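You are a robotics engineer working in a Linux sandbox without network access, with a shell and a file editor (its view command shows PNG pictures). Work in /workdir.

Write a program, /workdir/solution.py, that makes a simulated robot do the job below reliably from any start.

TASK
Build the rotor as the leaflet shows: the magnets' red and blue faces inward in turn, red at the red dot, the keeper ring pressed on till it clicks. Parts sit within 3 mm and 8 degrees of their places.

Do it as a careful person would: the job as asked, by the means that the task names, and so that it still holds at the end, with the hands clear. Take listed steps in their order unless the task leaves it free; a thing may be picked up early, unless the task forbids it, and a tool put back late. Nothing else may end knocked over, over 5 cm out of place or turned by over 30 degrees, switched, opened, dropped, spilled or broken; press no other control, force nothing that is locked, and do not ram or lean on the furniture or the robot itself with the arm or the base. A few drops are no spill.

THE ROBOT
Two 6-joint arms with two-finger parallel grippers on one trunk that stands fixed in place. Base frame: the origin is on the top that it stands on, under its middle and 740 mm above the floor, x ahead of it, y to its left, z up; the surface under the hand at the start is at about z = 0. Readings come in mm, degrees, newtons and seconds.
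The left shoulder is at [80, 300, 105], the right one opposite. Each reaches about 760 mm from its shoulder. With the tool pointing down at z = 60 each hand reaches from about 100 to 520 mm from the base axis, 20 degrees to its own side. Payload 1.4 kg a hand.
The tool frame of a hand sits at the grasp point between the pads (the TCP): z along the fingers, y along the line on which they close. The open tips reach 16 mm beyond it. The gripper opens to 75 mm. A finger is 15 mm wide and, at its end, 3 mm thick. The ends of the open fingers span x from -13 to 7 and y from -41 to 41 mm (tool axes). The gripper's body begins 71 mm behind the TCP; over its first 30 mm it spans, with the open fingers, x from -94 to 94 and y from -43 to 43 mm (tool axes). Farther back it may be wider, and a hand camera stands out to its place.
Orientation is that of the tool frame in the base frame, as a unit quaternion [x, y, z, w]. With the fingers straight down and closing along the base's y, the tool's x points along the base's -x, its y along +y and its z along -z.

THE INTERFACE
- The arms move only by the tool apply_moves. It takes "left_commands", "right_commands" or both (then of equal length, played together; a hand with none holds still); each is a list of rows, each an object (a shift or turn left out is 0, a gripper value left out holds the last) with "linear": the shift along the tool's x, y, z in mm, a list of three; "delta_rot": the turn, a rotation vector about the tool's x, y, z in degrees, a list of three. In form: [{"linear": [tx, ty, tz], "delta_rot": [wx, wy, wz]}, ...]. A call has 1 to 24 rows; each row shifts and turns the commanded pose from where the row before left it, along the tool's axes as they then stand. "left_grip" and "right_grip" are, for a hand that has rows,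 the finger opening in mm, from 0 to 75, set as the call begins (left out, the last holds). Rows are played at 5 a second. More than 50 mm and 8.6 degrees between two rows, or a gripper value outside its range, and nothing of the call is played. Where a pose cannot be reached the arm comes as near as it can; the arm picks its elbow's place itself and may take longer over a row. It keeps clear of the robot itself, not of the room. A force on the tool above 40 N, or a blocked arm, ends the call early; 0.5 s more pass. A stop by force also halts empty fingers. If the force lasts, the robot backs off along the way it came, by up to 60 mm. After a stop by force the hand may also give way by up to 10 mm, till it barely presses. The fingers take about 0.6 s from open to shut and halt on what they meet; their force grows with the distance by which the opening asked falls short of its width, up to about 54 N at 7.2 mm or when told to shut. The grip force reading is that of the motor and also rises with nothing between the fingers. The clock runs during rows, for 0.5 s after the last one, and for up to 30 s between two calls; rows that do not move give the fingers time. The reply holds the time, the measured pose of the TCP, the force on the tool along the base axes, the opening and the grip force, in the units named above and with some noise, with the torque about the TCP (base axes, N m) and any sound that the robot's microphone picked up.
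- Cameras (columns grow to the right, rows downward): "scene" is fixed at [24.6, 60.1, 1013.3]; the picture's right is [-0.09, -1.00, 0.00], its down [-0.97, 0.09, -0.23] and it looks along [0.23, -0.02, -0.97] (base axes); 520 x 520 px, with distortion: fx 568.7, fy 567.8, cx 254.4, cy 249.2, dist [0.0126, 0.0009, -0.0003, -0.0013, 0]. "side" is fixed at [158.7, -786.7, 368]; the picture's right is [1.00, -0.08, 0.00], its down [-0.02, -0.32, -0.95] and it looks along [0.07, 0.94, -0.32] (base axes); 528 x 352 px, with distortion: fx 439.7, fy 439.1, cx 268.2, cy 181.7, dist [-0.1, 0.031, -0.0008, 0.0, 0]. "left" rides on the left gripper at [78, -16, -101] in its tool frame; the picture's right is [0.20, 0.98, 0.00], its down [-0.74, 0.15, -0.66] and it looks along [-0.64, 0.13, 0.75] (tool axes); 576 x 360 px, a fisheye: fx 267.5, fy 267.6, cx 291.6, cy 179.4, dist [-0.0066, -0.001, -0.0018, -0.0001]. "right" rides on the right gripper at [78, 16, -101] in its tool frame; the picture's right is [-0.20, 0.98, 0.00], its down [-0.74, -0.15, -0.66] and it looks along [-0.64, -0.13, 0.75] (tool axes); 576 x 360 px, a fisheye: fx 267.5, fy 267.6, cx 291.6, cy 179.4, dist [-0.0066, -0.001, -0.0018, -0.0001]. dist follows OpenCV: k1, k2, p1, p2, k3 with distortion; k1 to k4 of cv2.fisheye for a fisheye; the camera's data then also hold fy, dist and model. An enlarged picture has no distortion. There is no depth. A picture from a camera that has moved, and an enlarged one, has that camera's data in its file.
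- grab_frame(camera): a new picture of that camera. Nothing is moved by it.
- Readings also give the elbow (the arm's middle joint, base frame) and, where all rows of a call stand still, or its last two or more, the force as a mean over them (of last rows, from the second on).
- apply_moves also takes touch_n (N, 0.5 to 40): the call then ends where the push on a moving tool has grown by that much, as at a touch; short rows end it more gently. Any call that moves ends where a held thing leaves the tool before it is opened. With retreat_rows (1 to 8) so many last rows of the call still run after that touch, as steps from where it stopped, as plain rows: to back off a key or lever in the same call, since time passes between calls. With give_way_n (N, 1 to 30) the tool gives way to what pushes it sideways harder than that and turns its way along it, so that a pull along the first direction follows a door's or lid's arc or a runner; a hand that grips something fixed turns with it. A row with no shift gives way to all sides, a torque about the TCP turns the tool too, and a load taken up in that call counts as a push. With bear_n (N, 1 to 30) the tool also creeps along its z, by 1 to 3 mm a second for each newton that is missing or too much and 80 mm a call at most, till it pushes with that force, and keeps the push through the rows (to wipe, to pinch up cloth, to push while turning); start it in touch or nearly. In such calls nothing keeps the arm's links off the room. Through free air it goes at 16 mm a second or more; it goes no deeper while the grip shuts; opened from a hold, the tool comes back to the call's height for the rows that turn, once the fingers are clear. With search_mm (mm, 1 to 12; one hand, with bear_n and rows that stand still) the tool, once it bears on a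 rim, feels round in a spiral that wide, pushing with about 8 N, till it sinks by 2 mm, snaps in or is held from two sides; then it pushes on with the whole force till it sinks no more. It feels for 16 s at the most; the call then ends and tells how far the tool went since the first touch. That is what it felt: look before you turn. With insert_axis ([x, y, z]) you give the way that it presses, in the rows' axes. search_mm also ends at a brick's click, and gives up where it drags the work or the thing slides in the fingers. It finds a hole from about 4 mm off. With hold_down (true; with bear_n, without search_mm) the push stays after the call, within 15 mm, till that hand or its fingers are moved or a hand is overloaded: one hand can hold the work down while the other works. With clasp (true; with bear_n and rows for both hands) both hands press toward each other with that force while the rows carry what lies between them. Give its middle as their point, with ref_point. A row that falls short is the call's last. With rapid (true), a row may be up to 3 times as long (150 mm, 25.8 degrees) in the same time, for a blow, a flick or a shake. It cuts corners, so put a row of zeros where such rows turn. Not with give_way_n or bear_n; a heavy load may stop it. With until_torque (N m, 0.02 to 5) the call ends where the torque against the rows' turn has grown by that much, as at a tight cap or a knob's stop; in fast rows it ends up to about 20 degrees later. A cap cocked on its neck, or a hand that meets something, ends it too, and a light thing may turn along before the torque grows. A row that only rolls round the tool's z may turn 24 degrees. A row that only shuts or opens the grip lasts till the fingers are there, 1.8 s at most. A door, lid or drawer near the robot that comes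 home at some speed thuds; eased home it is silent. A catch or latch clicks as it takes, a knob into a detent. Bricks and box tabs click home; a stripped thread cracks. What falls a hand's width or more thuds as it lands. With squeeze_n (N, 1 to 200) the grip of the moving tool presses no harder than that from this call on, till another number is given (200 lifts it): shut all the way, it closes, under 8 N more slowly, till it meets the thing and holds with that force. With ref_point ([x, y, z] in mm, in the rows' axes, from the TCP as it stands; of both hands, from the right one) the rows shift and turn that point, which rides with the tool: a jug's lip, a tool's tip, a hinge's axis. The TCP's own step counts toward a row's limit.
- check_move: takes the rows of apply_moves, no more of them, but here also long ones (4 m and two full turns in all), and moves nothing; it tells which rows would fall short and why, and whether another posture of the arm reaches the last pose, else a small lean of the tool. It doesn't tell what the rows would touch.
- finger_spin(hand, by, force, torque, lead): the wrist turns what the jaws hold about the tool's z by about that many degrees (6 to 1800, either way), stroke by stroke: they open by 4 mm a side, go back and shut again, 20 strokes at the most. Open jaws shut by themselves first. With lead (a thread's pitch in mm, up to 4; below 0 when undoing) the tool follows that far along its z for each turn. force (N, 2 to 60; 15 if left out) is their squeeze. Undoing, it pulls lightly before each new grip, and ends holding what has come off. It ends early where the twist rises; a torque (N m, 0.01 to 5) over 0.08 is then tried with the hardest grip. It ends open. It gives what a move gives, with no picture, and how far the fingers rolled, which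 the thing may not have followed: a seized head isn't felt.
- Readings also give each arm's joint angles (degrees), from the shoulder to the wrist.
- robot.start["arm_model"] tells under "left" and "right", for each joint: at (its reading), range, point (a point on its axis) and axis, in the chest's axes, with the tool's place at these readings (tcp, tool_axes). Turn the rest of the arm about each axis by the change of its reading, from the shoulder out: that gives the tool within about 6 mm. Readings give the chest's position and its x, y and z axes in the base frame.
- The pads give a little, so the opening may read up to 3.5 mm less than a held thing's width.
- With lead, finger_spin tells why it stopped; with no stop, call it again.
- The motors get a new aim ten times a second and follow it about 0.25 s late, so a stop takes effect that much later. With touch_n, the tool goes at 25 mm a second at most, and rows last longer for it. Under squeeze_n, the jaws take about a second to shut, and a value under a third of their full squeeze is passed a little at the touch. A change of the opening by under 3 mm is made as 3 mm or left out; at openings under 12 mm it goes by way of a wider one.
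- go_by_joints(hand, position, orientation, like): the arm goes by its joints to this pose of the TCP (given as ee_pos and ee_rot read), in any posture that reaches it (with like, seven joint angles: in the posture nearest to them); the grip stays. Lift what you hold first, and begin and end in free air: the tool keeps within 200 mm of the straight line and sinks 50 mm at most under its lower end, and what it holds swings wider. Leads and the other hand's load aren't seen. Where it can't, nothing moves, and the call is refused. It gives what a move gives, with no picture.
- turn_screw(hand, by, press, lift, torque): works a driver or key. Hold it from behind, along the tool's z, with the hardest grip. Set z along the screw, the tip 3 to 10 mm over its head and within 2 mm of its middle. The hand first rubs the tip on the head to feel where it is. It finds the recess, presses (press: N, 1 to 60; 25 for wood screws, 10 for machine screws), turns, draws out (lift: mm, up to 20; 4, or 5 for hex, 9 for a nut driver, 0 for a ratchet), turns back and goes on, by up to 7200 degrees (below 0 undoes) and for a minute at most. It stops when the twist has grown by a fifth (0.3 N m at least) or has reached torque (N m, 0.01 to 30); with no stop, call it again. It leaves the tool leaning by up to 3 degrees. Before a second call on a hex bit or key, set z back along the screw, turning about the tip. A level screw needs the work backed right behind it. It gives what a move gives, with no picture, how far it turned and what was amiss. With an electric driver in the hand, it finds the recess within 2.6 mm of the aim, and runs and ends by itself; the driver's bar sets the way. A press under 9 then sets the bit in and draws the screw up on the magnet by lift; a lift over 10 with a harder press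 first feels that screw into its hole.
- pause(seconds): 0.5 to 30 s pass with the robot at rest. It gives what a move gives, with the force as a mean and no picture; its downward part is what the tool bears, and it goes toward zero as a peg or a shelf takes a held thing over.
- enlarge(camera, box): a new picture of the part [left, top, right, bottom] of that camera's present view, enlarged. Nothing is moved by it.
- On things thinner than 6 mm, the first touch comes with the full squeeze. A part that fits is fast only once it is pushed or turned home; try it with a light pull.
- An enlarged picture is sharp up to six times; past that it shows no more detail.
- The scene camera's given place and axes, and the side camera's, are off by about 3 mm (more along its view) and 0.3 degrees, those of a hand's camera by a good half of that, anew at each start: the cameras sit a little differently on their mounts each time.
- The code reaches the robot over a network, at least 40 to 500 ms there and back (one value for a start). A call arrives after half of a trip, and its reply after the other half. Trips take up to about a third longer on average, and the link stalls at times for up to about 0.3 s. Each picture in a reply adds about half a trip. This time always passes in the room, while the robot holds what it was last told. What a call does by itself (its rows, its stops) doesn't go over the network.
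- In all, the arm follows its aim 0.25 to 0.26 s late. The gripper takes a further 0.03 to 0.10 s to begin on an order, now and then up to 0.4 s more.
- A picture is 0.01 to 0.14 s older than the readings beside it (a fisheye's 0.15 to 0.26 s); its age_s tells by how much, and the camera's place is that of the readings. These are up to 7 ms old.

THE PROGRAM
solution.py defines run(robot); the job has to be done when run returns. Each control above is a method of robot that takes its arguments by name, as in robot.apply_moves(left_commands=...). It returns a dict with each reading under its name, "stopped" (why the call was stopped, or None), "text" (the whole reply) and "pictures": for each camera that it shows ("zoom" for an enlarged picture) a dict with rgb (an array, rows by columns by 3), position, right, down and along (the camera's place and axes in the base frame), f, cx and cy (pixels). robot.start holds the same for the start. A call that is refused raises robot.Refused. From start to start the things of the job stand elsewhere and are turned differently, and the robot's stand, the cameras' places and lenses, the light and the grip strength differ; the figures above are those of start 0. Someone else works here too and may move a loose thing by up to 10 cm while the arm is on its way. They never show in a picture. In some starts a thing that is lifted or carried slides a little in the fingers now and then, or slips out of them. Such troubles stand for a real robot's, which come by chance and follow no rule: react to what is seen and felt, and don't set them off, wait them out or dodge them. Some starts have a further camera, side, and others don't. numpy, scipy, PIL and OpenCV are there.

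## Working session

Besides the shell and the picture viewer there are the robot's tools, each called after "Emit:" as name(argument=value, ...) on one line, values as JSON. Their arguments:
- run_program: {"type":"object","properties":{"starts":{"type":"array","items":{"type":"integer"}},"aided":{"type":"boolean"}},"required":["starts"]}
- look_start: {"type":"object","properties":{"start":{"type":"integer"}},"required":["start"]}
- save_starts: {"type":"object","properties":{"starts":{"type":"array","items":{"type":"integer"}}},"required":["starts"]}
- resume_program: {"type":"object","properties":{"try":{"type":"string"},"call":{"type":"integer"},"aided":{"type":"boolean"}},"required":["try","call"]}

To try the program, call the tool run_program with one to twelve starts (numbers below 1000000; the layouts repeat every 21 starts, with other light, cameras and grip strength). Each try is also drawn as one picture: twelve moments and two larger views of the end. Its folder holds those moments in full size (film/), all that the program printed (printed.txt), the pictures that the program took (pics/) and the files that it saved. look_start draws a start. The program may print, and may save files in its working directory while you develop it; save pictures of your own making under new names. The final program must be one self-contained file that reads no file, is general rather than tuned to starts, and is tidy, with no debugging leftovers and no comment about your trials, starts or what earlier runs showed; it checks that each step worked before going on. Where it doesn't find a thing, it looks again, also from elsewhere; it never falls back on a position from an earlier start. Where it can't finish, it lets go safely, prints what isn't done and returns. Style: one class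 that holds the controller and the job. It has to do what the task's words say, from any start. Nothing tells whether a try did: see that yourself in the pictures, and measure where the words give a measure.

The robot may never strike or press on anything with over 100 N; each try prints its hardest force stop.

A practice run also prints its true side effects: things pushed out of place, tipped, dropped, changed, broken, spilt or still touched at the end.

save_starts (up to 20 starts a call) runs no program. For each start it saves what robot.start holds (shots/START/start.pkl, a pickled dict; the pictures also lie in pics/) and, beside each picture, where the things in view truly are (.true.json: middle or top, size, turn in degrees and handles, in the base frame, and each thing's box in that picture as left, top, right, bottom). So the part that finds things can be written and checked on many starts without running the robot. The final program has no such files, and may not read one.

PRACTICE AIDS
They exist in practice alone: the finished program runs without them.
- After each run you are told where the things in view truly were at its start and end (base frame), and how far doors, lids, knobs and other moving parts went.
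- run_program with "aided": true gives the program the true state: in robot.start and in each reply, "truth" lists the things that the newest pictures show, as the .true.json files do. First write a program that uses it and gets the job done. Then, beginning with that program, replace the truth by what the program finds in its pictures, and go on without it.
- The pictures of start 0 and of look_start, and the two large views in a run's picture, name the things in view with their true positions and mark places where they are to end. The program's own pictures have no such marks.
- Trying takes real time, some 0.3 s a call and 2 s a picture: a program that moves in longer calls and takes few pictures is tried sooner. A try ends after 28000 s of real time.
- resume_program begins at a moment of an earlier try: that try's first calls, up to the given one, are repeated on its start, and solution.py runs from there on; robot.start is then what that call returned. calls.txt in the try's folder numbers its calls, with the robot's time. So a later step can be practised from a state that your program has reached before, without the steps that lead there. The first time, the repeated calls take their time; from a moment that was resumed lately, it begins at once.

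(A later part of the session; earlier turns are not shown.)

Emit:
run_program(starts=[1,2,3,4,6,7,8,9], aided=true)

```text
start 1: the program ran to its end; ended at 833 s after 512 calls; force stops 2, the hardest at 40 N; side effects: none; picture: runs/017_start1/film.png
truly, at the start (base frame, mm): steel rotor ring middle [383.0, 314.0, 15.0], turned -47.0 degrees; rotor magnet middle [235.0, 385.0, 20.0], turned -90.0 degrees; rotor magnet middle [235.0, 345.0, 20.0], turned -90.0 degrees; rotor magnet middle [235.0, 305.0, 20.0], turned 90.0 degrees; rotor magnet middle [235.0, 265.0, 20.0], turned -90.0 degrees; rotor magnet middle [235.0, 225.0, 20.0], turned 90.0 degrees; rotor magnet middle [235.0, -65.0, 20.0], turned 90.0 degrees; rotor magnet middle [235.0, -105.0, 20.0], turned 90.0 degrees; rotor magnet middle [235.0, -145.0, 20.0], turned -90.0 degrees; rotor magnet middle [235.0, -185.0, 20.0], turned 90.0 degrees; rotor magnet middle [235.0, -225.0, 20.0], turned -90.0 degrees; keeper ring middle [368.0, -128.0, 6.0], turned 34.0 degrees; leaflet middle [586.0, -23.0, 133.0], turned -84.0 degrees
truly, at the end (base frame, mm): steel rotor ring middle [320.0, 80.0, 25.0], turned -93.0 degrees; rotor magnet middle [335.0, 35.0, 25.0], turned -162.0 degrees; rotor magnet middle [335.0, 125.0, 25.0], turned -18.0 degrees; rotor magnet middle [367.0, 80.0, 25.0], turned -90.0 degrees; rotor magnet middle [358.0, 108.0, 25.0], turned 126.0 degrees; rotor magnet middle [358.0, 52.0, 25.0], turned 54.0 degrees; rotor magnet middle [273.0, 80.0, 25.0], turned -90.0 degrees; rotor magnet middle [306.0, 35.0, 25.0], turned -19.0 degrees; rotor magnet middle [282.0, 53.0, 25.0], turned 125.0 degrees; keeper ring middle [320.0, 80.0, 40.0], turned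 76.0 degrees; long axle middle [235.0, -915.0, 101.0], turned -90.0 degrees
Not done: the keeper has not clicked

start 2: the program ran to its end; ended at 822 s after 563 calls; force stops 0; side effects: none; picture: runs/017_start2/film.png
truly, at the start (base frame, mm): steel rotor ring middle [396.0, 283.0, 15.0], turned 35.0 degrees; rotor magnet middle [235.0, 335.0, 20.0], turned -90.0 degrees; rotor magnet middle [235.0, 295.0, 20.0], turned -90.0 degrees; rotor magnet middle [235.0, 255.0, 20.0], turned 90.0 degrees; rotor magnet middle [235.0, 215.0, 20.0], turned -90.0 degrees; rotor magnet middle [235.0, 175.0, 20.0], turned 90.0 degrees; rotor magnet middle [235.0, -115.0, 20.0], turned 90.0 degrees; rotor magnet middle [235.0, -155.0, 20.0], turned 90.0 degrees; rotor magnet middle [235.0, -195.0, 20.0], turned -90.0 degrees; rotor magnet middle [235.0, -235.0, 20.0], turned 90.0 degrees; rotor magnet middle [235.0, -275.0, 20.0], turned -90.0 degrees; keeper ring middle [381.0, -209.0, 6.0], turned -125.0 degrees; leaflet middle [611.0, 14.0, 133.0], turned -92.0 degrees
truly, at the end (base frame, mm): steel rotor ring middle [320.0, 30.0, 25.0], turned -6.0 degrees; rotor magnet middle [358.0, 58.0, 25.0], turned 126.0 degrees; rotor magnet middle [358.0, 3.0, 25.0], turned 53.0 degrees; rotor magnet middle [335.0, 75.0, 25.0], turned -18.0 degrees; rotor magnet middle [305.0, 75.0, 25.0], turned -162.0 degrees; rotor magnet middle [282.0, 2.0, 25.0], turned 126.0 degrees; rotor magnet middle [306.0, -15.0, 25.0], turned -18.0 degrees; rotor magnet middle [273.0, 30.0, 25.0], turned -90.0 degrees; rotor magnet middle [367.0, 30.0, 25.0], turned -90.0 degrees; rotor magnet middle [335.0, -15.0, 25.0], turned -162.0 degrees; keeper ring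 middle [320.0, 30.0, 40.0], turned -104.0 degrees
Not done: the keeper has not clicked

start 3: the program ran to its end; ended at 815 s after 532 calls; force stops 1, the hardest at 40 N; side effects: none; picture: runs/017_start3/film.png
truly, at the start (base frame, mm): steel rotor ring middle [393.0, 279.0, 15.0], turned 171.0 degrees; rotor magnet middle [235.0, 385.0, 20.0], turned -90.0 degrees; rotor magnet middle [235.0, 345.0, 20.0], turned -90.0 degrees; rotor magnet middle [235.0, 305.0, 20.0], turned 90.0 degrees; rotor magnet middle [235.0, 265.0, 20.0], turned -90.0 degrees; rotor magnet middle [235.0, 225.0, 20.0], turned 90.0 degrees; rotor magnet middle [235.0, -65.0, 20.0], turned 90.0 degrees; rotor magnet middle [235.0, -105.0, 20.0], turned 90.0 degrees; rotor magnet middle [235.0, -145.0, 20.0], turned -90.0 degrees; rotor magnet middle [235.0, -185.0, 20.0], turned 90.0 degrees; rotor magnet middle [235.0, -225.0, 20.0], turned -90.0 degrees; keeper ring middle [384.0, -113.0, 6.0], turned 59.0 degrees; leaflet middle [641.0, -6.0, 133.0], turned -81.0 degrees
truly, at the end (base frame, mm): steel rotor ring middle [320.0, 80.0, 25.0], turned 131.0 degrees; rotor magnet middle [335.0, 36.0, 25.0], turned -162.0 degrees; rotor magnet middle [305.0, 125.0, 25.0], turned -161.0 degrees; rotor magnet middle [281.0, 108.0, 25.0], turned 55.0 degrees; rotor magnet middle [334.0, 125.0, 25.0], turned -18.0 degrees; rotor magnet middle [367.0, 80.0, 25.0], turned -90.0 degrees; rotor magnet middle [358.0, 108.0, 25.0], turned 126.0 degrees; rotor magnet middle [358.0, 53.0, 25.0], turned 54.0 degrees; rotor magnet middle [273.0, 80.0, 25.0], turned -90.0 degrees; rotor magnet middle [305.0, 35.0, 25.0], turned -18.0 degrees; rotor magnet middle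 [282.0, 52.0, 25.0], turned 126.0 degrees; keeper ring middle [320.0, 80.0, 40.0], turned 100.0 degrees; long axle middle [235.0, -915.0, 101.0], turned -90.0 degrees
Not done: the keeper has not clicked

start 4: the program ran to its end; ended at 755 s after 523 calls; force stops 0; side effects: none; picture: runs/017_start4/film.png
truly, at the start (base frame, mm): steel rotor ring middle [405.0, 173.0, 15.0], turned 76.0 degrees; rotor magnet middle [235.0, 285.0, 20.0], turned -90.0 degrees; rotor magnet middle [235.0, 245.0, 20.0], turned -90.0 degrees; rotor magnet middle [235.0, 205.0, 20.0], turned 90.0 degrees; rotor magnet middle [235.0, 165.0, 20.0], turned -90.0 degrees; rotor magnet middle [235.0, 125.0, 20.0], turned 90.0 degrees; rotor magnet middle [235.0, -165.0, 20.0], turned 90.0 degrees; rotor magnet middle [235.0, -205.0, 20.0], turned 90.0 degrees; rotor magnet middle [235.0, -245.0, 20.0], turned -90.0 degrees; rotor magnet middle [235.0, -285.0, 20.0], turned 90.0 degrees; rotor magnet middle [235.0, -325.0, 20.0], turned -90.0 degrees; keeper ring middle [383.0, -213.0, 6.0], turned 154.0 degrees; leaflet middle [627.0, -52.0, 133.0], turned -82.0 degrees
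truly, at the end (base frame, mm): steel rotor ring middle [320.0, -20.0, 25.0], turned 53.0 degrees; rotor magnet middle [305.0, 25.0, 25.0], turned -162.0 degrees; rotor magnet middle [334.0, -65.0, 25.0], turned -162.0 degrees; rotor magnet middle [282.0, -48.0, 25.0], turned 126.0 degrees; rotor magnet middle [334.0, 25.0, 25.0], turned -18.0 degrees; rotor magnet middle [282.0, 8.0, 25.0], turned 54.0 degrees; rotor magnet middle [358.0, -48.0, 25.0], turned 54.0 degrees; rotor magnet middle [306.0, -65.0, 25.0], turned -18.0 degrees; rotor magnet middle [358.0, 8.0, 25.0], turned 126.0 degrees; rotor magnet middle [367.0, -20.0, 25.0], turned -90.0 degrees; keeper ring middle [320.0, -20.0, 40.0], turned 173.0 degrees
Not done: the keeper has not clicked

start 6: the program ran to its end; ended at 863 s after 549 calls; force stops 0; side effects: none; picture: runs/017_start6/film.png
truly, at the start (base frame, mm): steel rotor ring middle [414.0, 278.0, 15.0], turned -96.0 degrees; rotor magnet middle [235.0, 385.0, 20.0], turned -90.0 degrees; rotor magnet middle [235.0, 345.0, 20.0], turned -90.0 degrees; rotor magnet middle [235.0, 305.0, 20.0], turned 90.0 degrees; rotor magnet middle [235.0, 265.0, 20.0], turned -90.0 degrees; rotor magnet middle [235.0, 225.0, 20.0], turned 90.0 degrees; rotor magnet middle [235.0, -65.0, 20.0], turned 90.0 degrees; rotor magnet middle [235.0, -105.0, 20.0], turned 90.0 degrees; rotor magnet middle [235.0, -145.0, 20.0], turned -90.0 degrees; rotor magnet middle [235.0, -185.0, 20.0], turned 90.0 degrees; rotor magnet middle [235.0, -225.0, 20.0], turned -90.0 degrees; keeper ring middle [459.0, -154.0, 6.0], turned -60.0 degrees; leaflet middle [644.0, 189.0, 133.0], turned -89.0 degrees
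truly, at the end (base frame, mm): steel rotor ring middle [320.0, 80.0, 25.0], turned -137.0 degrees; rotor magnet middle [335.0, 36.0, 25.0], turned -162.0 degrees; rotor magnet middle [306.0, 125.0, 25.0], turned -162.0 degrees; rotor magnet middle [282.0, 108.0, 25.0], turned 54.0 degrees; rotor magnet middle [335.0, 124.0, 25.0], turned -18.0 degrees; rotor magnet middle [367.0, 80.0, 25.0], turned -89.0 degrees; rotor magnet middle [358.0, 108.0, 25.0], turned 126.0 degrees; rotor magnet middle [359.0, 52.0, 25.0], turned 55.0 degrees; rotor magnet middle [273.0, 80.0, 25.0], turned -89.0 degrees; rotor magnet middle [306.0, 35.0, 25.0], turned -18.0 degrees; rotor magnet middle [282.0, 52.0, 25.0], turned 126.0 degrees; keeper ring middle [320.0, 80.0, 40.0], turned -15.0 degrees; long axle middle [235.0, -915.0, 101.0], turned -90.0 degrees
Not done: the keeper has not clicked

start 7: the program ran to its end; ended at 734 s after 538 calls; force stops 1, the hardest at 40 N; side effects: none; picture: runs/017_start7/film.png
truly, at the start (base frame, mm): steel rotor ring middle [405.0, 254.0, 15.0], turned -159.0 degrees; rotor magnet middle [235.0, 335.0, 20.0], turned -90.0 degrees; rotor magnet middle [235.0, 295.0, 20.0], turned -90.0 degrees; rotor magnet middle [235.0, 255.0, 20.0], turned 90.0 degrees; rotor magnet middle [235.0, 215.0, 20.0], turned -90.0 degrees; rotor magnet middle [235.0, 175.0, 20.0], turned 90.0 degrees; rotor magnet middle [235.0, -115.0, 20.0], turned 90.0 degrees; rotor magnet middle [235.0, -155.0, 20.0], turned 90.0 degrees; rotor magnet middle [235.0, -195.0, 20.0], turned -90.0 degrees; rotor magnet middle [235.0, -235.0, 20.0], turned 90.0 degrees; rotor magnet middle [235.0, -275.0, 20.0], turned -90.0 degrees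; keeper ring middle [393.0, -185.0, 6.0], turned 82.0 degrees; leaflet middle [637.0, 61.0, 133.0], turned -79.0 degrees
truly, at the end (base frame, mm): steel rotor ring middle [320.0, 30.0, 25.0], turned 166.0 degrees; rotor magnet middle [358.0, 58.0, 25.0], turned 126.0 degrees; rotor magnet middle [305.0, 75.0, 25.0], turned -162.0 degrees; rotor magnet middle [335.0, 75.0, 25.0], turned -18.0 degrees; rotor magnet middle [367.0, 30.0, 25.0], turned -90.0 degrees; rotor magnet middle [358.0, 2.0, 25.0], turned 54.0 degrees; rotor magnet middle [306.0, -15.0, 25.0], turned -18.0 degrees; rotor magnet middle [282.0, 2.0, 25.0], turned 126.0 degrees; rotor magnet middle [334.0, -15.0, 25.0], turned -162.0 degrees; keeper ring middle [320.0, 30.0, 40.0], turned 99.0 degrees
Not done: the keeper has not clicked

start 8: the program ran to its end; ended at 691 s after 525 calls; force stops 0; side effects: none; picture: runs/017_start8/film.png
truly, at the start (base frame, mm): steel rotor ring middle [388.0, 207.0, 15.0], turned 104.0 degrees; rotor magnet middle [235.0, 285.0, 20.0], turned -90.0 degrees; rotor magnet middle [235.0, 245.0, 20.0], turned -90.0 degrees; rotor magnet middle [235.0, 205.0, 20.0], turned 90.0 degrees; rotor magnet middle [235.0, 165.0, 20.0], turned -90.0 degrees; rotor magnet middle [235.0, 125.0, 20.0], turned 90.0 degrees; rotor magnet middle [235.0, -165.0, 20.0], turned 90.0 degrees; rotor magnet middle [235.0, -205.0, 20.0], turned 90.0 degrees; rotor magnet middle [235.0, -245.0, 20.0], turned -90.0 degrees; rotor magnet middle [235.0, -285.0, 20.0], turned 90.0 degrees; rotor magnet middle [235.0, -325.0, 20.0], turned -90.0 degrees; keeper ring middle [356.0, -275.0, 6.0], turned 137.0 degrees; leaflet middle [577.0, -160.0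, 133.0], turned -91.0 degrees
truly, at the end (base frame, mm): steel rotor ring middle [320.0, -20.0, 25.0], turned 76.0 degrees; rotor magnet middle [235.0, 285.0, 20.0], turned -90.0 degrees; rotor magnet middle [335.0, -65.0, 25.0], turned -162.0 degrees; rotor magnet middle [282.0, -47.0, 25.0], turned 126.0 degrees; rotor magnet middle [334.0, 25.0, 25.0], turned -18.0 degrees; rotor magnet middle [282.0, 8.0, 25.0], turned 54.0 degrees; rotor magnet middle [235.0, -165.0, 20.0], turned 90.0 degrees; rotor magnet middle [235.0, -205.0, 20.0], turned 90.0 degrees; rotor magnet middle [235.0, -245.0, 20.0], turned -90.0 degrees; rotor magnet middle [235.0, -285.0, 20.0], turned 91.0 degrees; rotor magnet middle [366.0, -20.0, 32.0], turned -105.0 degrees; keeper ring middle [356.0, -275.0, 6.0], turned 137.0 degrees
Not done: a magnet does not go into its pocket

start 9: the program ran to its end; ended at 728 s after 575 calls; force stops 0; side effects: none; picture: runs/017_start9/film.png
truly, at the start (base frame, mm): steel rotor ring middle [366.0, 214.0, 15.0], turned 46.0 degrees; rotor magnet middle [235.0, 335.0, 20.0], turned -90.0 degrees; rotor magnet middle [235.0, 295.0, 20.0], turned -90.0 degrees; rotor magnet middle [235.0, 255.0, 20.0], turned 90.0 degrees; rotor magnet middle [235.0, 215.0, 20.0], turned -90.0 degrees; rotor magnet middle [235.0, 175.0, 20.0], turned 90.0 degrees; rotor magnet middle [235.0, -115.0, 20.0], turned 90.0 degrees; rotor magnet middle [235.0, -155.0, 20.0], turned 90.0 degrees; rotor magnet middle [235.0, -195.0, 20.0], turned -90.0 degrees; rotor magnet middle [235.0, -235.0, 20.0], turned 90.0 degrees; rotor magnet middle [235.0, -275.0, 20.0], turned -90.0 degrees; keeper ring middle [405.0, -187.0,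 6.0], turned -60.0 degrees; leaflet middle [615.0, -102.0, 133.0], turned -91.0 degrees
truly, at the end (base frame, mm): steel rotor ring middle [320.0, 30.0, 25.0], turned 20.0 degrees; rotor magnet middle [358.0, 58.0, 25.0], turned 126.0 degrees; rotor magnet middle [334.0, 75.0, 25.0], turned -17.0 degrees; rotor magnet middle [367.0, 30.0, 25.0], turned -90.0 degrees; rotor magnet middle [358.0, 2.0, 25.0], turned 54.0 degrees; rotor magnet middle [305.0, -15.0, 25.0], turned -18.0 degrees; rotor magnet middle [282.0, 2.0, 25.0], turned 126.0 degrees; rotor magnet middle [335.0, -15.0, 25.0], turned -162.0 degrees; keeper ring middle [320.0, 30.0, 40.0], turned -41.0 degrees
Not done: the keeper has not clicked
```

```bash
cd /workdir && ls dev runs && cat dev/lg.sh && wc -l dev/p*.py && cat dev/p1_head.py
```

```text
dev:
an1.py
base.py
build.py
cam.py
lg.sh
m.png
m2.png
mont.py
off.py
old_p4.py
p1_head.py
p2_vision.py
p3_motion.py
p4_job.py
p5_dbg.py
plot.py
t1.py
t2.py
t_col.py
t_fing.py
t_fing2.py
t_lean.py
t_reach.py
t_scene.py
vis.py
x1.py
x2.py
x3.py

runs:
002_start1
003_start0
004_start10
005_start10
006_start1
006_start10
007_start1
007_start10
008_start0
008_start5
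009_start0
010_start0
011_start0
012_start0
013_start0
013_start5
014_start0
014_start12
015_start0
016_start0
017_start1
017_start2
017_start3
017_start4
017_start6
017_start7
017_start8
017_start9
#!/bin/bash
# usage: lg.sh run pattern
grep -E "$2" runs/$1/log.txt | cut -c1-${3:-190} | sed 's/  */ /g'
  115 dev/p1_head.py
  294 dev/p2_vision.py
  259 dev/p3_motion.py
  448 dev/p4_job.py
   72 dev/p5_dbg.py
   14 dev/plot.py
 1202 total
"""Builds the ten-pole rotor: steel ring on the jig, ten magnets in turn, keeper pressed on.

The arms' readings are off by millimetres and degrees, so every grasp and every
insertion is steered by the hand's camera: the edges of the known parts are fitted
in its picture, which gives the hand's true pose beside them.
Lengths are in mm and angles in degrees.
"""
from itertools import product
from operator import itemgetter
from types import SimpleNamespace

import cv2
import numpy as np
from scipy.ndimage import gaussian_filter1d
from scipy.optimize import linear_sum_assignment
from scipy.spatial.transform import Rotation
import pickle, time  #DBG

HANDS = ('left', 'right')
SIDE = {'left': 1, 'right': -1}
JOINTS = [0, 1, 3, 4, 5, 6]
FRICTION = np.array([0.3, 0.9, 0.45, 0.55, 0.55, 0.45])  # how far each joint trails its aim
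UP = np.array([0.0, 0.0, 1.0])
TIP = np.array([0.0, 0.0, 16.0])  # middle of the fingertips in the tool frame

# The parts. Radii of the ten-sided hub are measured to its flats.
PLATE_HALF, PLATE_TOP = 80.0, 10.0
HUB_TOP, HUB_TOP_R, HUB_SHOULDER, HUB_R = 26.0, 41.0, 22.5, 44.2
DOT_AT, DOT_R = 31.3, 6.5
RING_IN, RING_OUT, RING_FLANGE, RING_HEIGHT, FLANGE_HEIGHT = 51.5, 56.5, 63.0, 30.0, 3.0
RING_TOP = PLATE_TOP + RING_HEIGHT
KEEPER_IN, KEEPER_OUT, KEEPER_HEIGHT = 45.0, 61.0, 12.0
RACK_HALF, RACK_THICK, SLOTS, SLOT_Z = (20.0, 112.0), 3.5, (-80, -40, 0, 40, 80), 20.0
MAGNET_HALF = np.array([2.5, 12.0, 15.0])  # its x points out of the red face
POCKET_R, POLES = 47.4, 10
ORDER = (0, 2, 4, 6, 8, 1, 3, 5, 7, 9)  # the pockets as the leaflet fills them; 0 is at the red dot

CLEAR = 72.0  # fingertip height at which a held part passes over everything
MAGNET_GRIP = 7.5  # how far the fingertips reach down on it
RING = SimpleNamespace(name='ring', radius=54.0, height=RING_HEIGHT, wall=5.0, grip=16.0, seat=PLATE_TOP, hover=22.0)
KEEPER = SimpleNamespace(name='keeper', radius=53.0, height=KEEPER_HEIGHT, wall=16.0, grip=9.0, seat=35.0, hover=10.0)
PRESS_R = 48.5  # where the fingertips press on the keeper
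LEANS = (0, 7, -7, 14, -14, 21, -21)

# Colour changes met on crossing an edge outward, and the colour classes of pixels.
TO_DARK = np.full(3, -1 / 3)
TO_GREEN = np.array([-1.0, 1.0, 0.0])
OFF_BLUE = np.array([0.0, 1.0, -1.0])
OFF_YELLOW = np.array([-0.6, 0.0, 0.6])
OFF_STEEL = np.array([-0.5, 0.0, -0.5])
BLUE_TO_RED = np.array([0.7, 0.0, -0.7])
GREEN, WHITE, RED, BLUE, WOOD, YELLOW = np.eye(6)


class Unfinished(Exception):
    """A step failed for good."""


class Missed(Exception):
    """A step failed and may be tried again."""


def rot(vector):
    return cv2.Rodrigues(np.radians(np.asarray(vector, float)))[0]


def rotvec(matrix):
    return Rotation.from_matrix(matrix).as_rotvec(degrees=True)


def turn(yaw):
    return rot(UP * yaw)


def down(yaw):
    """Tool axes with the fingers down, closing along the heading yaw + 90."""
    return turn(yaw) @ np.diag([-1.0, 1.0, -1.0])


def heading(vector):
    return np.degrees(np.arctan2(vector[1], vector[0]))


def wrap(angle):
    return (angle + 180) % 360 - 180


def frame(p, R):
    T = np.eye(4)
    T[:3, :3], T[:3, 3] = R, p
    return T


def at_tip(p, yaw, lean=0.0):
    """The tool with its fingertips at p, leaning about the line on which they close."""
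    R = down(yaw) @ rot([0, lean, 0])
    return frame(np.asarray(p) - R @ TIP, R)


def shifted(T, shift):
    return frame(T[:3, 3] + shift, T[:3, :3])


def at_height(T, z):
    """The tool frame T moved up or down till its fingertips are at z."""
    return shifted(T, UP * (z - carry(T, TIP)[2]))


def carry(T, points):
    return np.asarray(points) @ T[:3, :3].T + T[:3, 3]


inv, norm, first = np.linalg.inv, np.linalg.norm, itemgetter(0)
```

```bash
cd /workdir && cat dev/p3_motion.py
```

```text
class RotorBuilder:
    """The controller of both arms and the job."""

    def __init__(self, robot):
        self.robot = robot
        self.robot = Counted(robot)  #DBG
        if RESUME: return self.dbg_load()  #DBG
        self.lenses = robot.start['pictures']
        self.sounds = ''
        self.plan = {}
        self.arms = {hand: self.make_arm(hand, robot.start) for hand in HANDS}
        self.note(robot.start)
        for arm in self.arms.values():
            arm.aim = arm.read
        self.jig = None
        self.racks = []
        self.ring_on = False
        self.filled = set()

    # ------------------------------------------------------------------ arms

    def make_arm(self, hand, start):
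        model, chest = start['arm_model'][hand], np.array(start['chest position'])
        axes = np.array(model['axis'])[JOINTS]
        tool = frame(model['tcp'] + chest, Rotation.from_matrix(np.array(model['tool_axes']).T).as_matrix())
        read = frame(start[hand + '_ee_pos'], tool[:3, :3])
        return SimpleNamespace(
            name=hand, side=SIDE[hand], tool=tool, at=np.array(model['at'])[JOINTS],
            limits=np.array(model['range'])[JOINTS], points=np.array(model['point'])[JOINTS] + chest,
            axes=axes / norm(axes, axis=1, keepdims=True),
            mount=inv(read) @ self.camera_frame(start['pictures'][hand]),
            mount_fix=np.eye(4),  # how the camera truly sits, as told by the fingers in its picture
            offset=np.zeros(6),  # true joint angles less the read ones
            offsets={},  # the same as last measured at each fixed part
            bias=np.zeros(6),  # what the aim needs beyond friction, as for a load
            load=None,  # where the held part was taken, and the tool's frame there
            parked=False, adrift=False)  # whether a stop has left the aim uncertain

    @staticmethod
    def forward(arm, q):
        """The tool's frame and the Jacobian at these joint angles."""
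        T, axes, points = np.eye(4), [], []
        for axis, point, angle in zip(arm.axes, arm.points, q - arm.at):
            axes.append(T[:3, :3] @ axis)
            points.append(carry(T, point))
            R = rot(axis * angle)
            T = T @ frame(point - R @ point, R)
        T = T @ arm.tool
        return T, np.c_[np.radians(np.cross(axes, T[:3, 3] - points)), axes].T

    def inverse(self, arm, target, q):
        q = np.array(q, float)
        for _ in range(40):
            T, J = self.forward(arm, q)
            error = np.r_[target[:3, 3] - T[:3, 3], rotvec(target[:3, :3] @ T[:3, :3].T)]
            if abs(error).max() < 1e-3:
                break
            step = np.linalg.lstsq(J, error, rcond=None)[0]
            q[:5] += step[:5] * min(1, 15 / (abs(step[:5]).max() + 1e-9))
            q[5] += step[5]
        q[5] = wrap(q[5])
        return q

    def margin(self, arm, target):
        """How far the joints stay from their ends with the tool at target."""
        q = self.inverse(arm, target, arm.at)
        if norm(self.forward(arm, q)[0][:3, 3] - target[:3, 3]) > 1:
            return -180.0
        q = q - arm.offset
        return min((q - arm.limits[:, 0]).min(), (arm.limits[:, 1] - q).min())

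    def note(self, reply):
        self.reply = reply
        self.sounds += str(reply.get('heard', ''))
        for hand, arm in self.arms.items():
            arm.read = frame(reply[hand + '_ee_pos'], Rotation.from_quat(reply[hand + '_ee_rot']).as_matrix())
            arm.q = self.inverse(arm, arm.read, np.array(reply[hand + '_joint angles'])[JOINTS])
            arm.width = reply[hand + '_gripper_width']

    def pose(self, arm):
        """Where the tool truly is, as far as known."""
        return self.forward(arm, arm.q + arm.offset)[0]

    def play(self, aims, grip=None, **options):
        """Sends the hands named in aims through those frames. False if the robot stopped them."""
        for begin in range(0, len(next(iter(aims.values()))), 24):
            call = dict(options)
            for hand, frames in aims.items():
                arm, rows = self.arms[hand], []
                for T in frames[begin:begin + 24]:
                    step, arm.aim = inv(arm.aim) @ T, T
                    rows.append({'linear': step[:3, 3].tolist(), 'delta_rot': rotvec(step[:3, :3]).tolist()})
                call[hand + '_commands'] = rows
                if grip is not None:
                    call[hand + '_grip'] = float(grip)
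            self.note(self.robot.apply_moves(**call))
            self.dbg_call(aims, grip)  #DBG
            if self.reply['stopped'] or 'bear_n' in options or 'out of reach' in self.reply['text']:
                for hand in aims:
                    self.arms[hand].aim, self.arms[hand].adrift = self.arms[hand].read, True
            for arm in self.arms.values():
                if arm.load and arm.width < 1.5:
                    arm.load = None
                    raise Missed('a part slipped out of the fingers')
            if self.reply['stopped']:
                return False
        return True

    def route(self, arm, target, step):
        """Aims that lead the tool straight to target, each ahead by the friction of the joints that move."""
        q0 = arm.q + arm.offset
        q1 = self.inverse(arm, target, q0)
        p0, p1 = self.pose(arm)[:3, 3], target[:3, 3]
        swing = abs(q1[5] - q0[5]) + abs(q1[0] - q0[0]) + norm(q1[1:4].sum() - q0[1:4].sum()) + abs(q1[4] - q0[4])
        count = int(np.ceil(max(norm(p1 - p0) / step, swing / 6.5, 1)))
        aims, q, lead = [], q0, np.zeros(6)
        for share in np.arange(1, count + 1) / count:
            R = self.forward(arm, q0 + (q1 - q0) * share)[0][:3, :3]
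            ahead = self.inverse(arm, frame(p0 + (p1 - p0) * share, R), q)
            lead = np.clip(lead + (ahead - q) / 0.15, -1, 1)
            q = ahead
            aims.append(self.forward(arm, q - arm.offset + arm.bias + lead * FRICTION)[0])
        return self.shorten(arm.aim, aims + aims[-1:])

    @staticmethod
    def shorten(before, aims):
        """Splits steps that are too long for one row."""
        result = []
        for T in aims:
            step = inv(before) @ T
            shift, swing = step[:3, 3], rotvec(step[:3, :3])
            count = int(max(norm(shift) / 48, norm(swing) / 8.3)) + 1
            result += [before @ frame(shift * k / count, rot(swing * k / count)) for k in range(1, count + 1)]
            before = T
        return result

    def move(self, arm, target, step=35.0, grip=None):
        return self.play({arm.name: self.route(arm, target, step)}, grip)

    def settle(self, arm, target, within=0.8, tries=5, step=10.0):
        """Moves in free air till the tool is that near target (twice that in height)."""
        for attempt in range(tries + 1):
            miss = self.pose(arm)[:3, 3] - target[:3, 3]
            if attempt == tries or norm(miss * [1, 1, 0.5]) < within:
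                break
            self.move(arm, target, step)
            short = self.inverse(arm, target, arm.q) - arm.q - arm.offset
            arm.bias = np.clip(arm.bias + 0.4 * np.clip(short, -1, 1), -2.5, 2.5)
        self.log('settle', attempt, miss, 'bias', arm.bias)  #DBG
        return norm(miss)

    def set_grip(self, arm, width, rows=4, **options):
        self.play({arm.name: [arm.aim] * rows}, width, **options)
        return arm.width

    def rise(self, arm, height, step=10.0, grip=None):
        """Straight up till the fingertips are at that height."""
        target = at_height(self.pose(arm), height)
        for _ in range(4):
            if carry(self.pose(arm), TIP)[2] > height - 4:
                break
            self.move(arm, target, step, grip)
            if not arm.adrift:
                break
            arm.aim = arm.read
        self.regain_aim(arm)

    def regain_aim(self, arm):
        """After a stop, in free air: gives the arm an aim that is known exactly."""
        if arm.adrift:
            aim = self.forward(arm, arm.q + arm.bias)[0]
            try:
                self.note(self.robot.go_by_joints(
                    hand=arm.name, position=aim[:3, 3].tolist(), like=self.reply[arm.name + '_joint angles'],
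                    orientation=Rotation.from_matrix(aim[:3, :3]).as_quat().tolist()))
            except self.robot.Refused:
                return
            arm.aim, arm.adrift = aim, False

    def travel(self, arm, target, where=None, grip=None, alone=True):
        """Over the work to target; alone, the other arm makes way. where names the part it goes to."""
        if alone:
            self.park(self.arms[HANDS[arm.side > 0]])
        self.rise(arm, CLEAR)
        arm.offset, arm.parked = arm.offsets.get(where, arm.offset), False
        self.move(arm, target, 35.0, grip)
        self.regain_aim(arm)

    def park(self, *arms):
        """Takes the hands out to the sides, clear of the work and of the overhead view."""
        routes = {}
        for arm in (arm for arm in arms if not arm.parked):
            self.rise(arm, CLEAR)
            spot, arm.parked = np.array([250.0, arm.side * 520.0, 150.0]), True
            routes[arm.name] = self.route(arm, frame(spot, down(arm.side * 45)), 42.0)
        if routes:
            longest = max(map(len, routes.values()))
            self.play({hand: aims + aims[-1:] * (longest - len(aims)) for hand, aims in routes.items()})

    def look(self, arm, points=None, masked=True):
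        """The hand camera's view with the gripper masked out; enlarged round the points if given."""
        to_true = self.pose(arm) @ arm.mount_fix @ inv(arm.read)
        if points is None:
            picture = self.robot.grab_frame(camera=arm.name)['pictures'][arm.name]
        else:
            lens = self.lenses[arm.name]
            box = self.box_round(lens, to_true @ arm.read @ arm.mount, points)
            picture = self.robot.enlarge(camera=arm.name, box=box)['pictures']['zoom']
        view = self.make_view(picture, to_true @ self.camera_frame(picture))
        for body in self.gripper_bodies(arm.width) if masked else ():
            self.cover(view, carry(self.pose(arm), body))
        self.dbg_look(arm, view)  #DBG
        return view

    def box_round(self, lens, pose, points):
        uv = self.project(lens, carry(inv(pose), points))
        height, width = lens['rgb'].shape[:2]
        middle, half = (uv.min(0) + uv.max(0)) / 2, max(np.ptp(uv, axis=0).max() / 2 + 8, 45)
        low = np.clip(middle - half, 0, [width - 40, height - 40])
        high = np.clip(middle + half, low + 40, [width, height])
        return [int(v) for v in (*low, *high)]

    def look_down(self, points=None):
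        """The overhead camera's view; enlarged round the points if given."""
        if points is None:
            picture = self.robot.grab_frame(camera='scene')['pictures']['scene']
        else:
            lens = self.lenses['scene']
            box = self.box_round(lens, self.camera_frame(lens), points)
            picture = self.robot.enlarge(camera='scene', box=box)['pictures']['zoom']
        view = self.make_view(picture, self.camera_frame(picture))
        self.dbg_look(None, view)  #DBG
        return view

    @staticmethod
    def gripper_bodies(width):
        """Convex bodies in the tool frame that hold the fingers and the gripper's front."""
        sections = [(6.2, -6.2, 16.3, 3.3), (6.5, -24, -4, 6.8), (7, -45, -28, 15), (10, -70, -56, 36)]
        bodies = [[(x, side * (width / 2 + y), z) for front, back, z, thick in pair
                   for x in (front, back) for y in (-0.4, thick)]
                  for side in (1, -1) for pair in zip(sections, sections[1:])]
        return bodies + [[(x, y + dy, z) for x in (-60, 14) for dy in (0, 22) for z in (-54, -90)]
                         for y in range(-66, 66, 22)]

    def calibrate_camera(self, arm):
        """Finds how the hand's camera sits from the edges of the open fingers."""
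        view = self.make_view(self.lenses[arm.name], arm.mount)
        seen, quality = self.fit(view, lambda eye: self.finger_edges(arm.width), np.eye(4),
                                 [3, 3, 3, 0.2, 0.2, 0.2], 6)
        if quality > 0.5:
            arm.mount_fix = inv(seen)

    def register(self, arm, where, place, seen):
        """Corrects the arm's joint offsets, given that the part at place was seen at seen."""
        true = place @ inv(seen) @ self.pose(arm)
        self.log('register', true[:3, 3] - self.pose(arm)[:3, 3], rotvec(true[:3, :3] @ self.pose(arm)[:3, :3].T))  #DBG
        arm.offset = arm.offsets[where] = self.inverse(arm, true, arm.q) - arm.q
```

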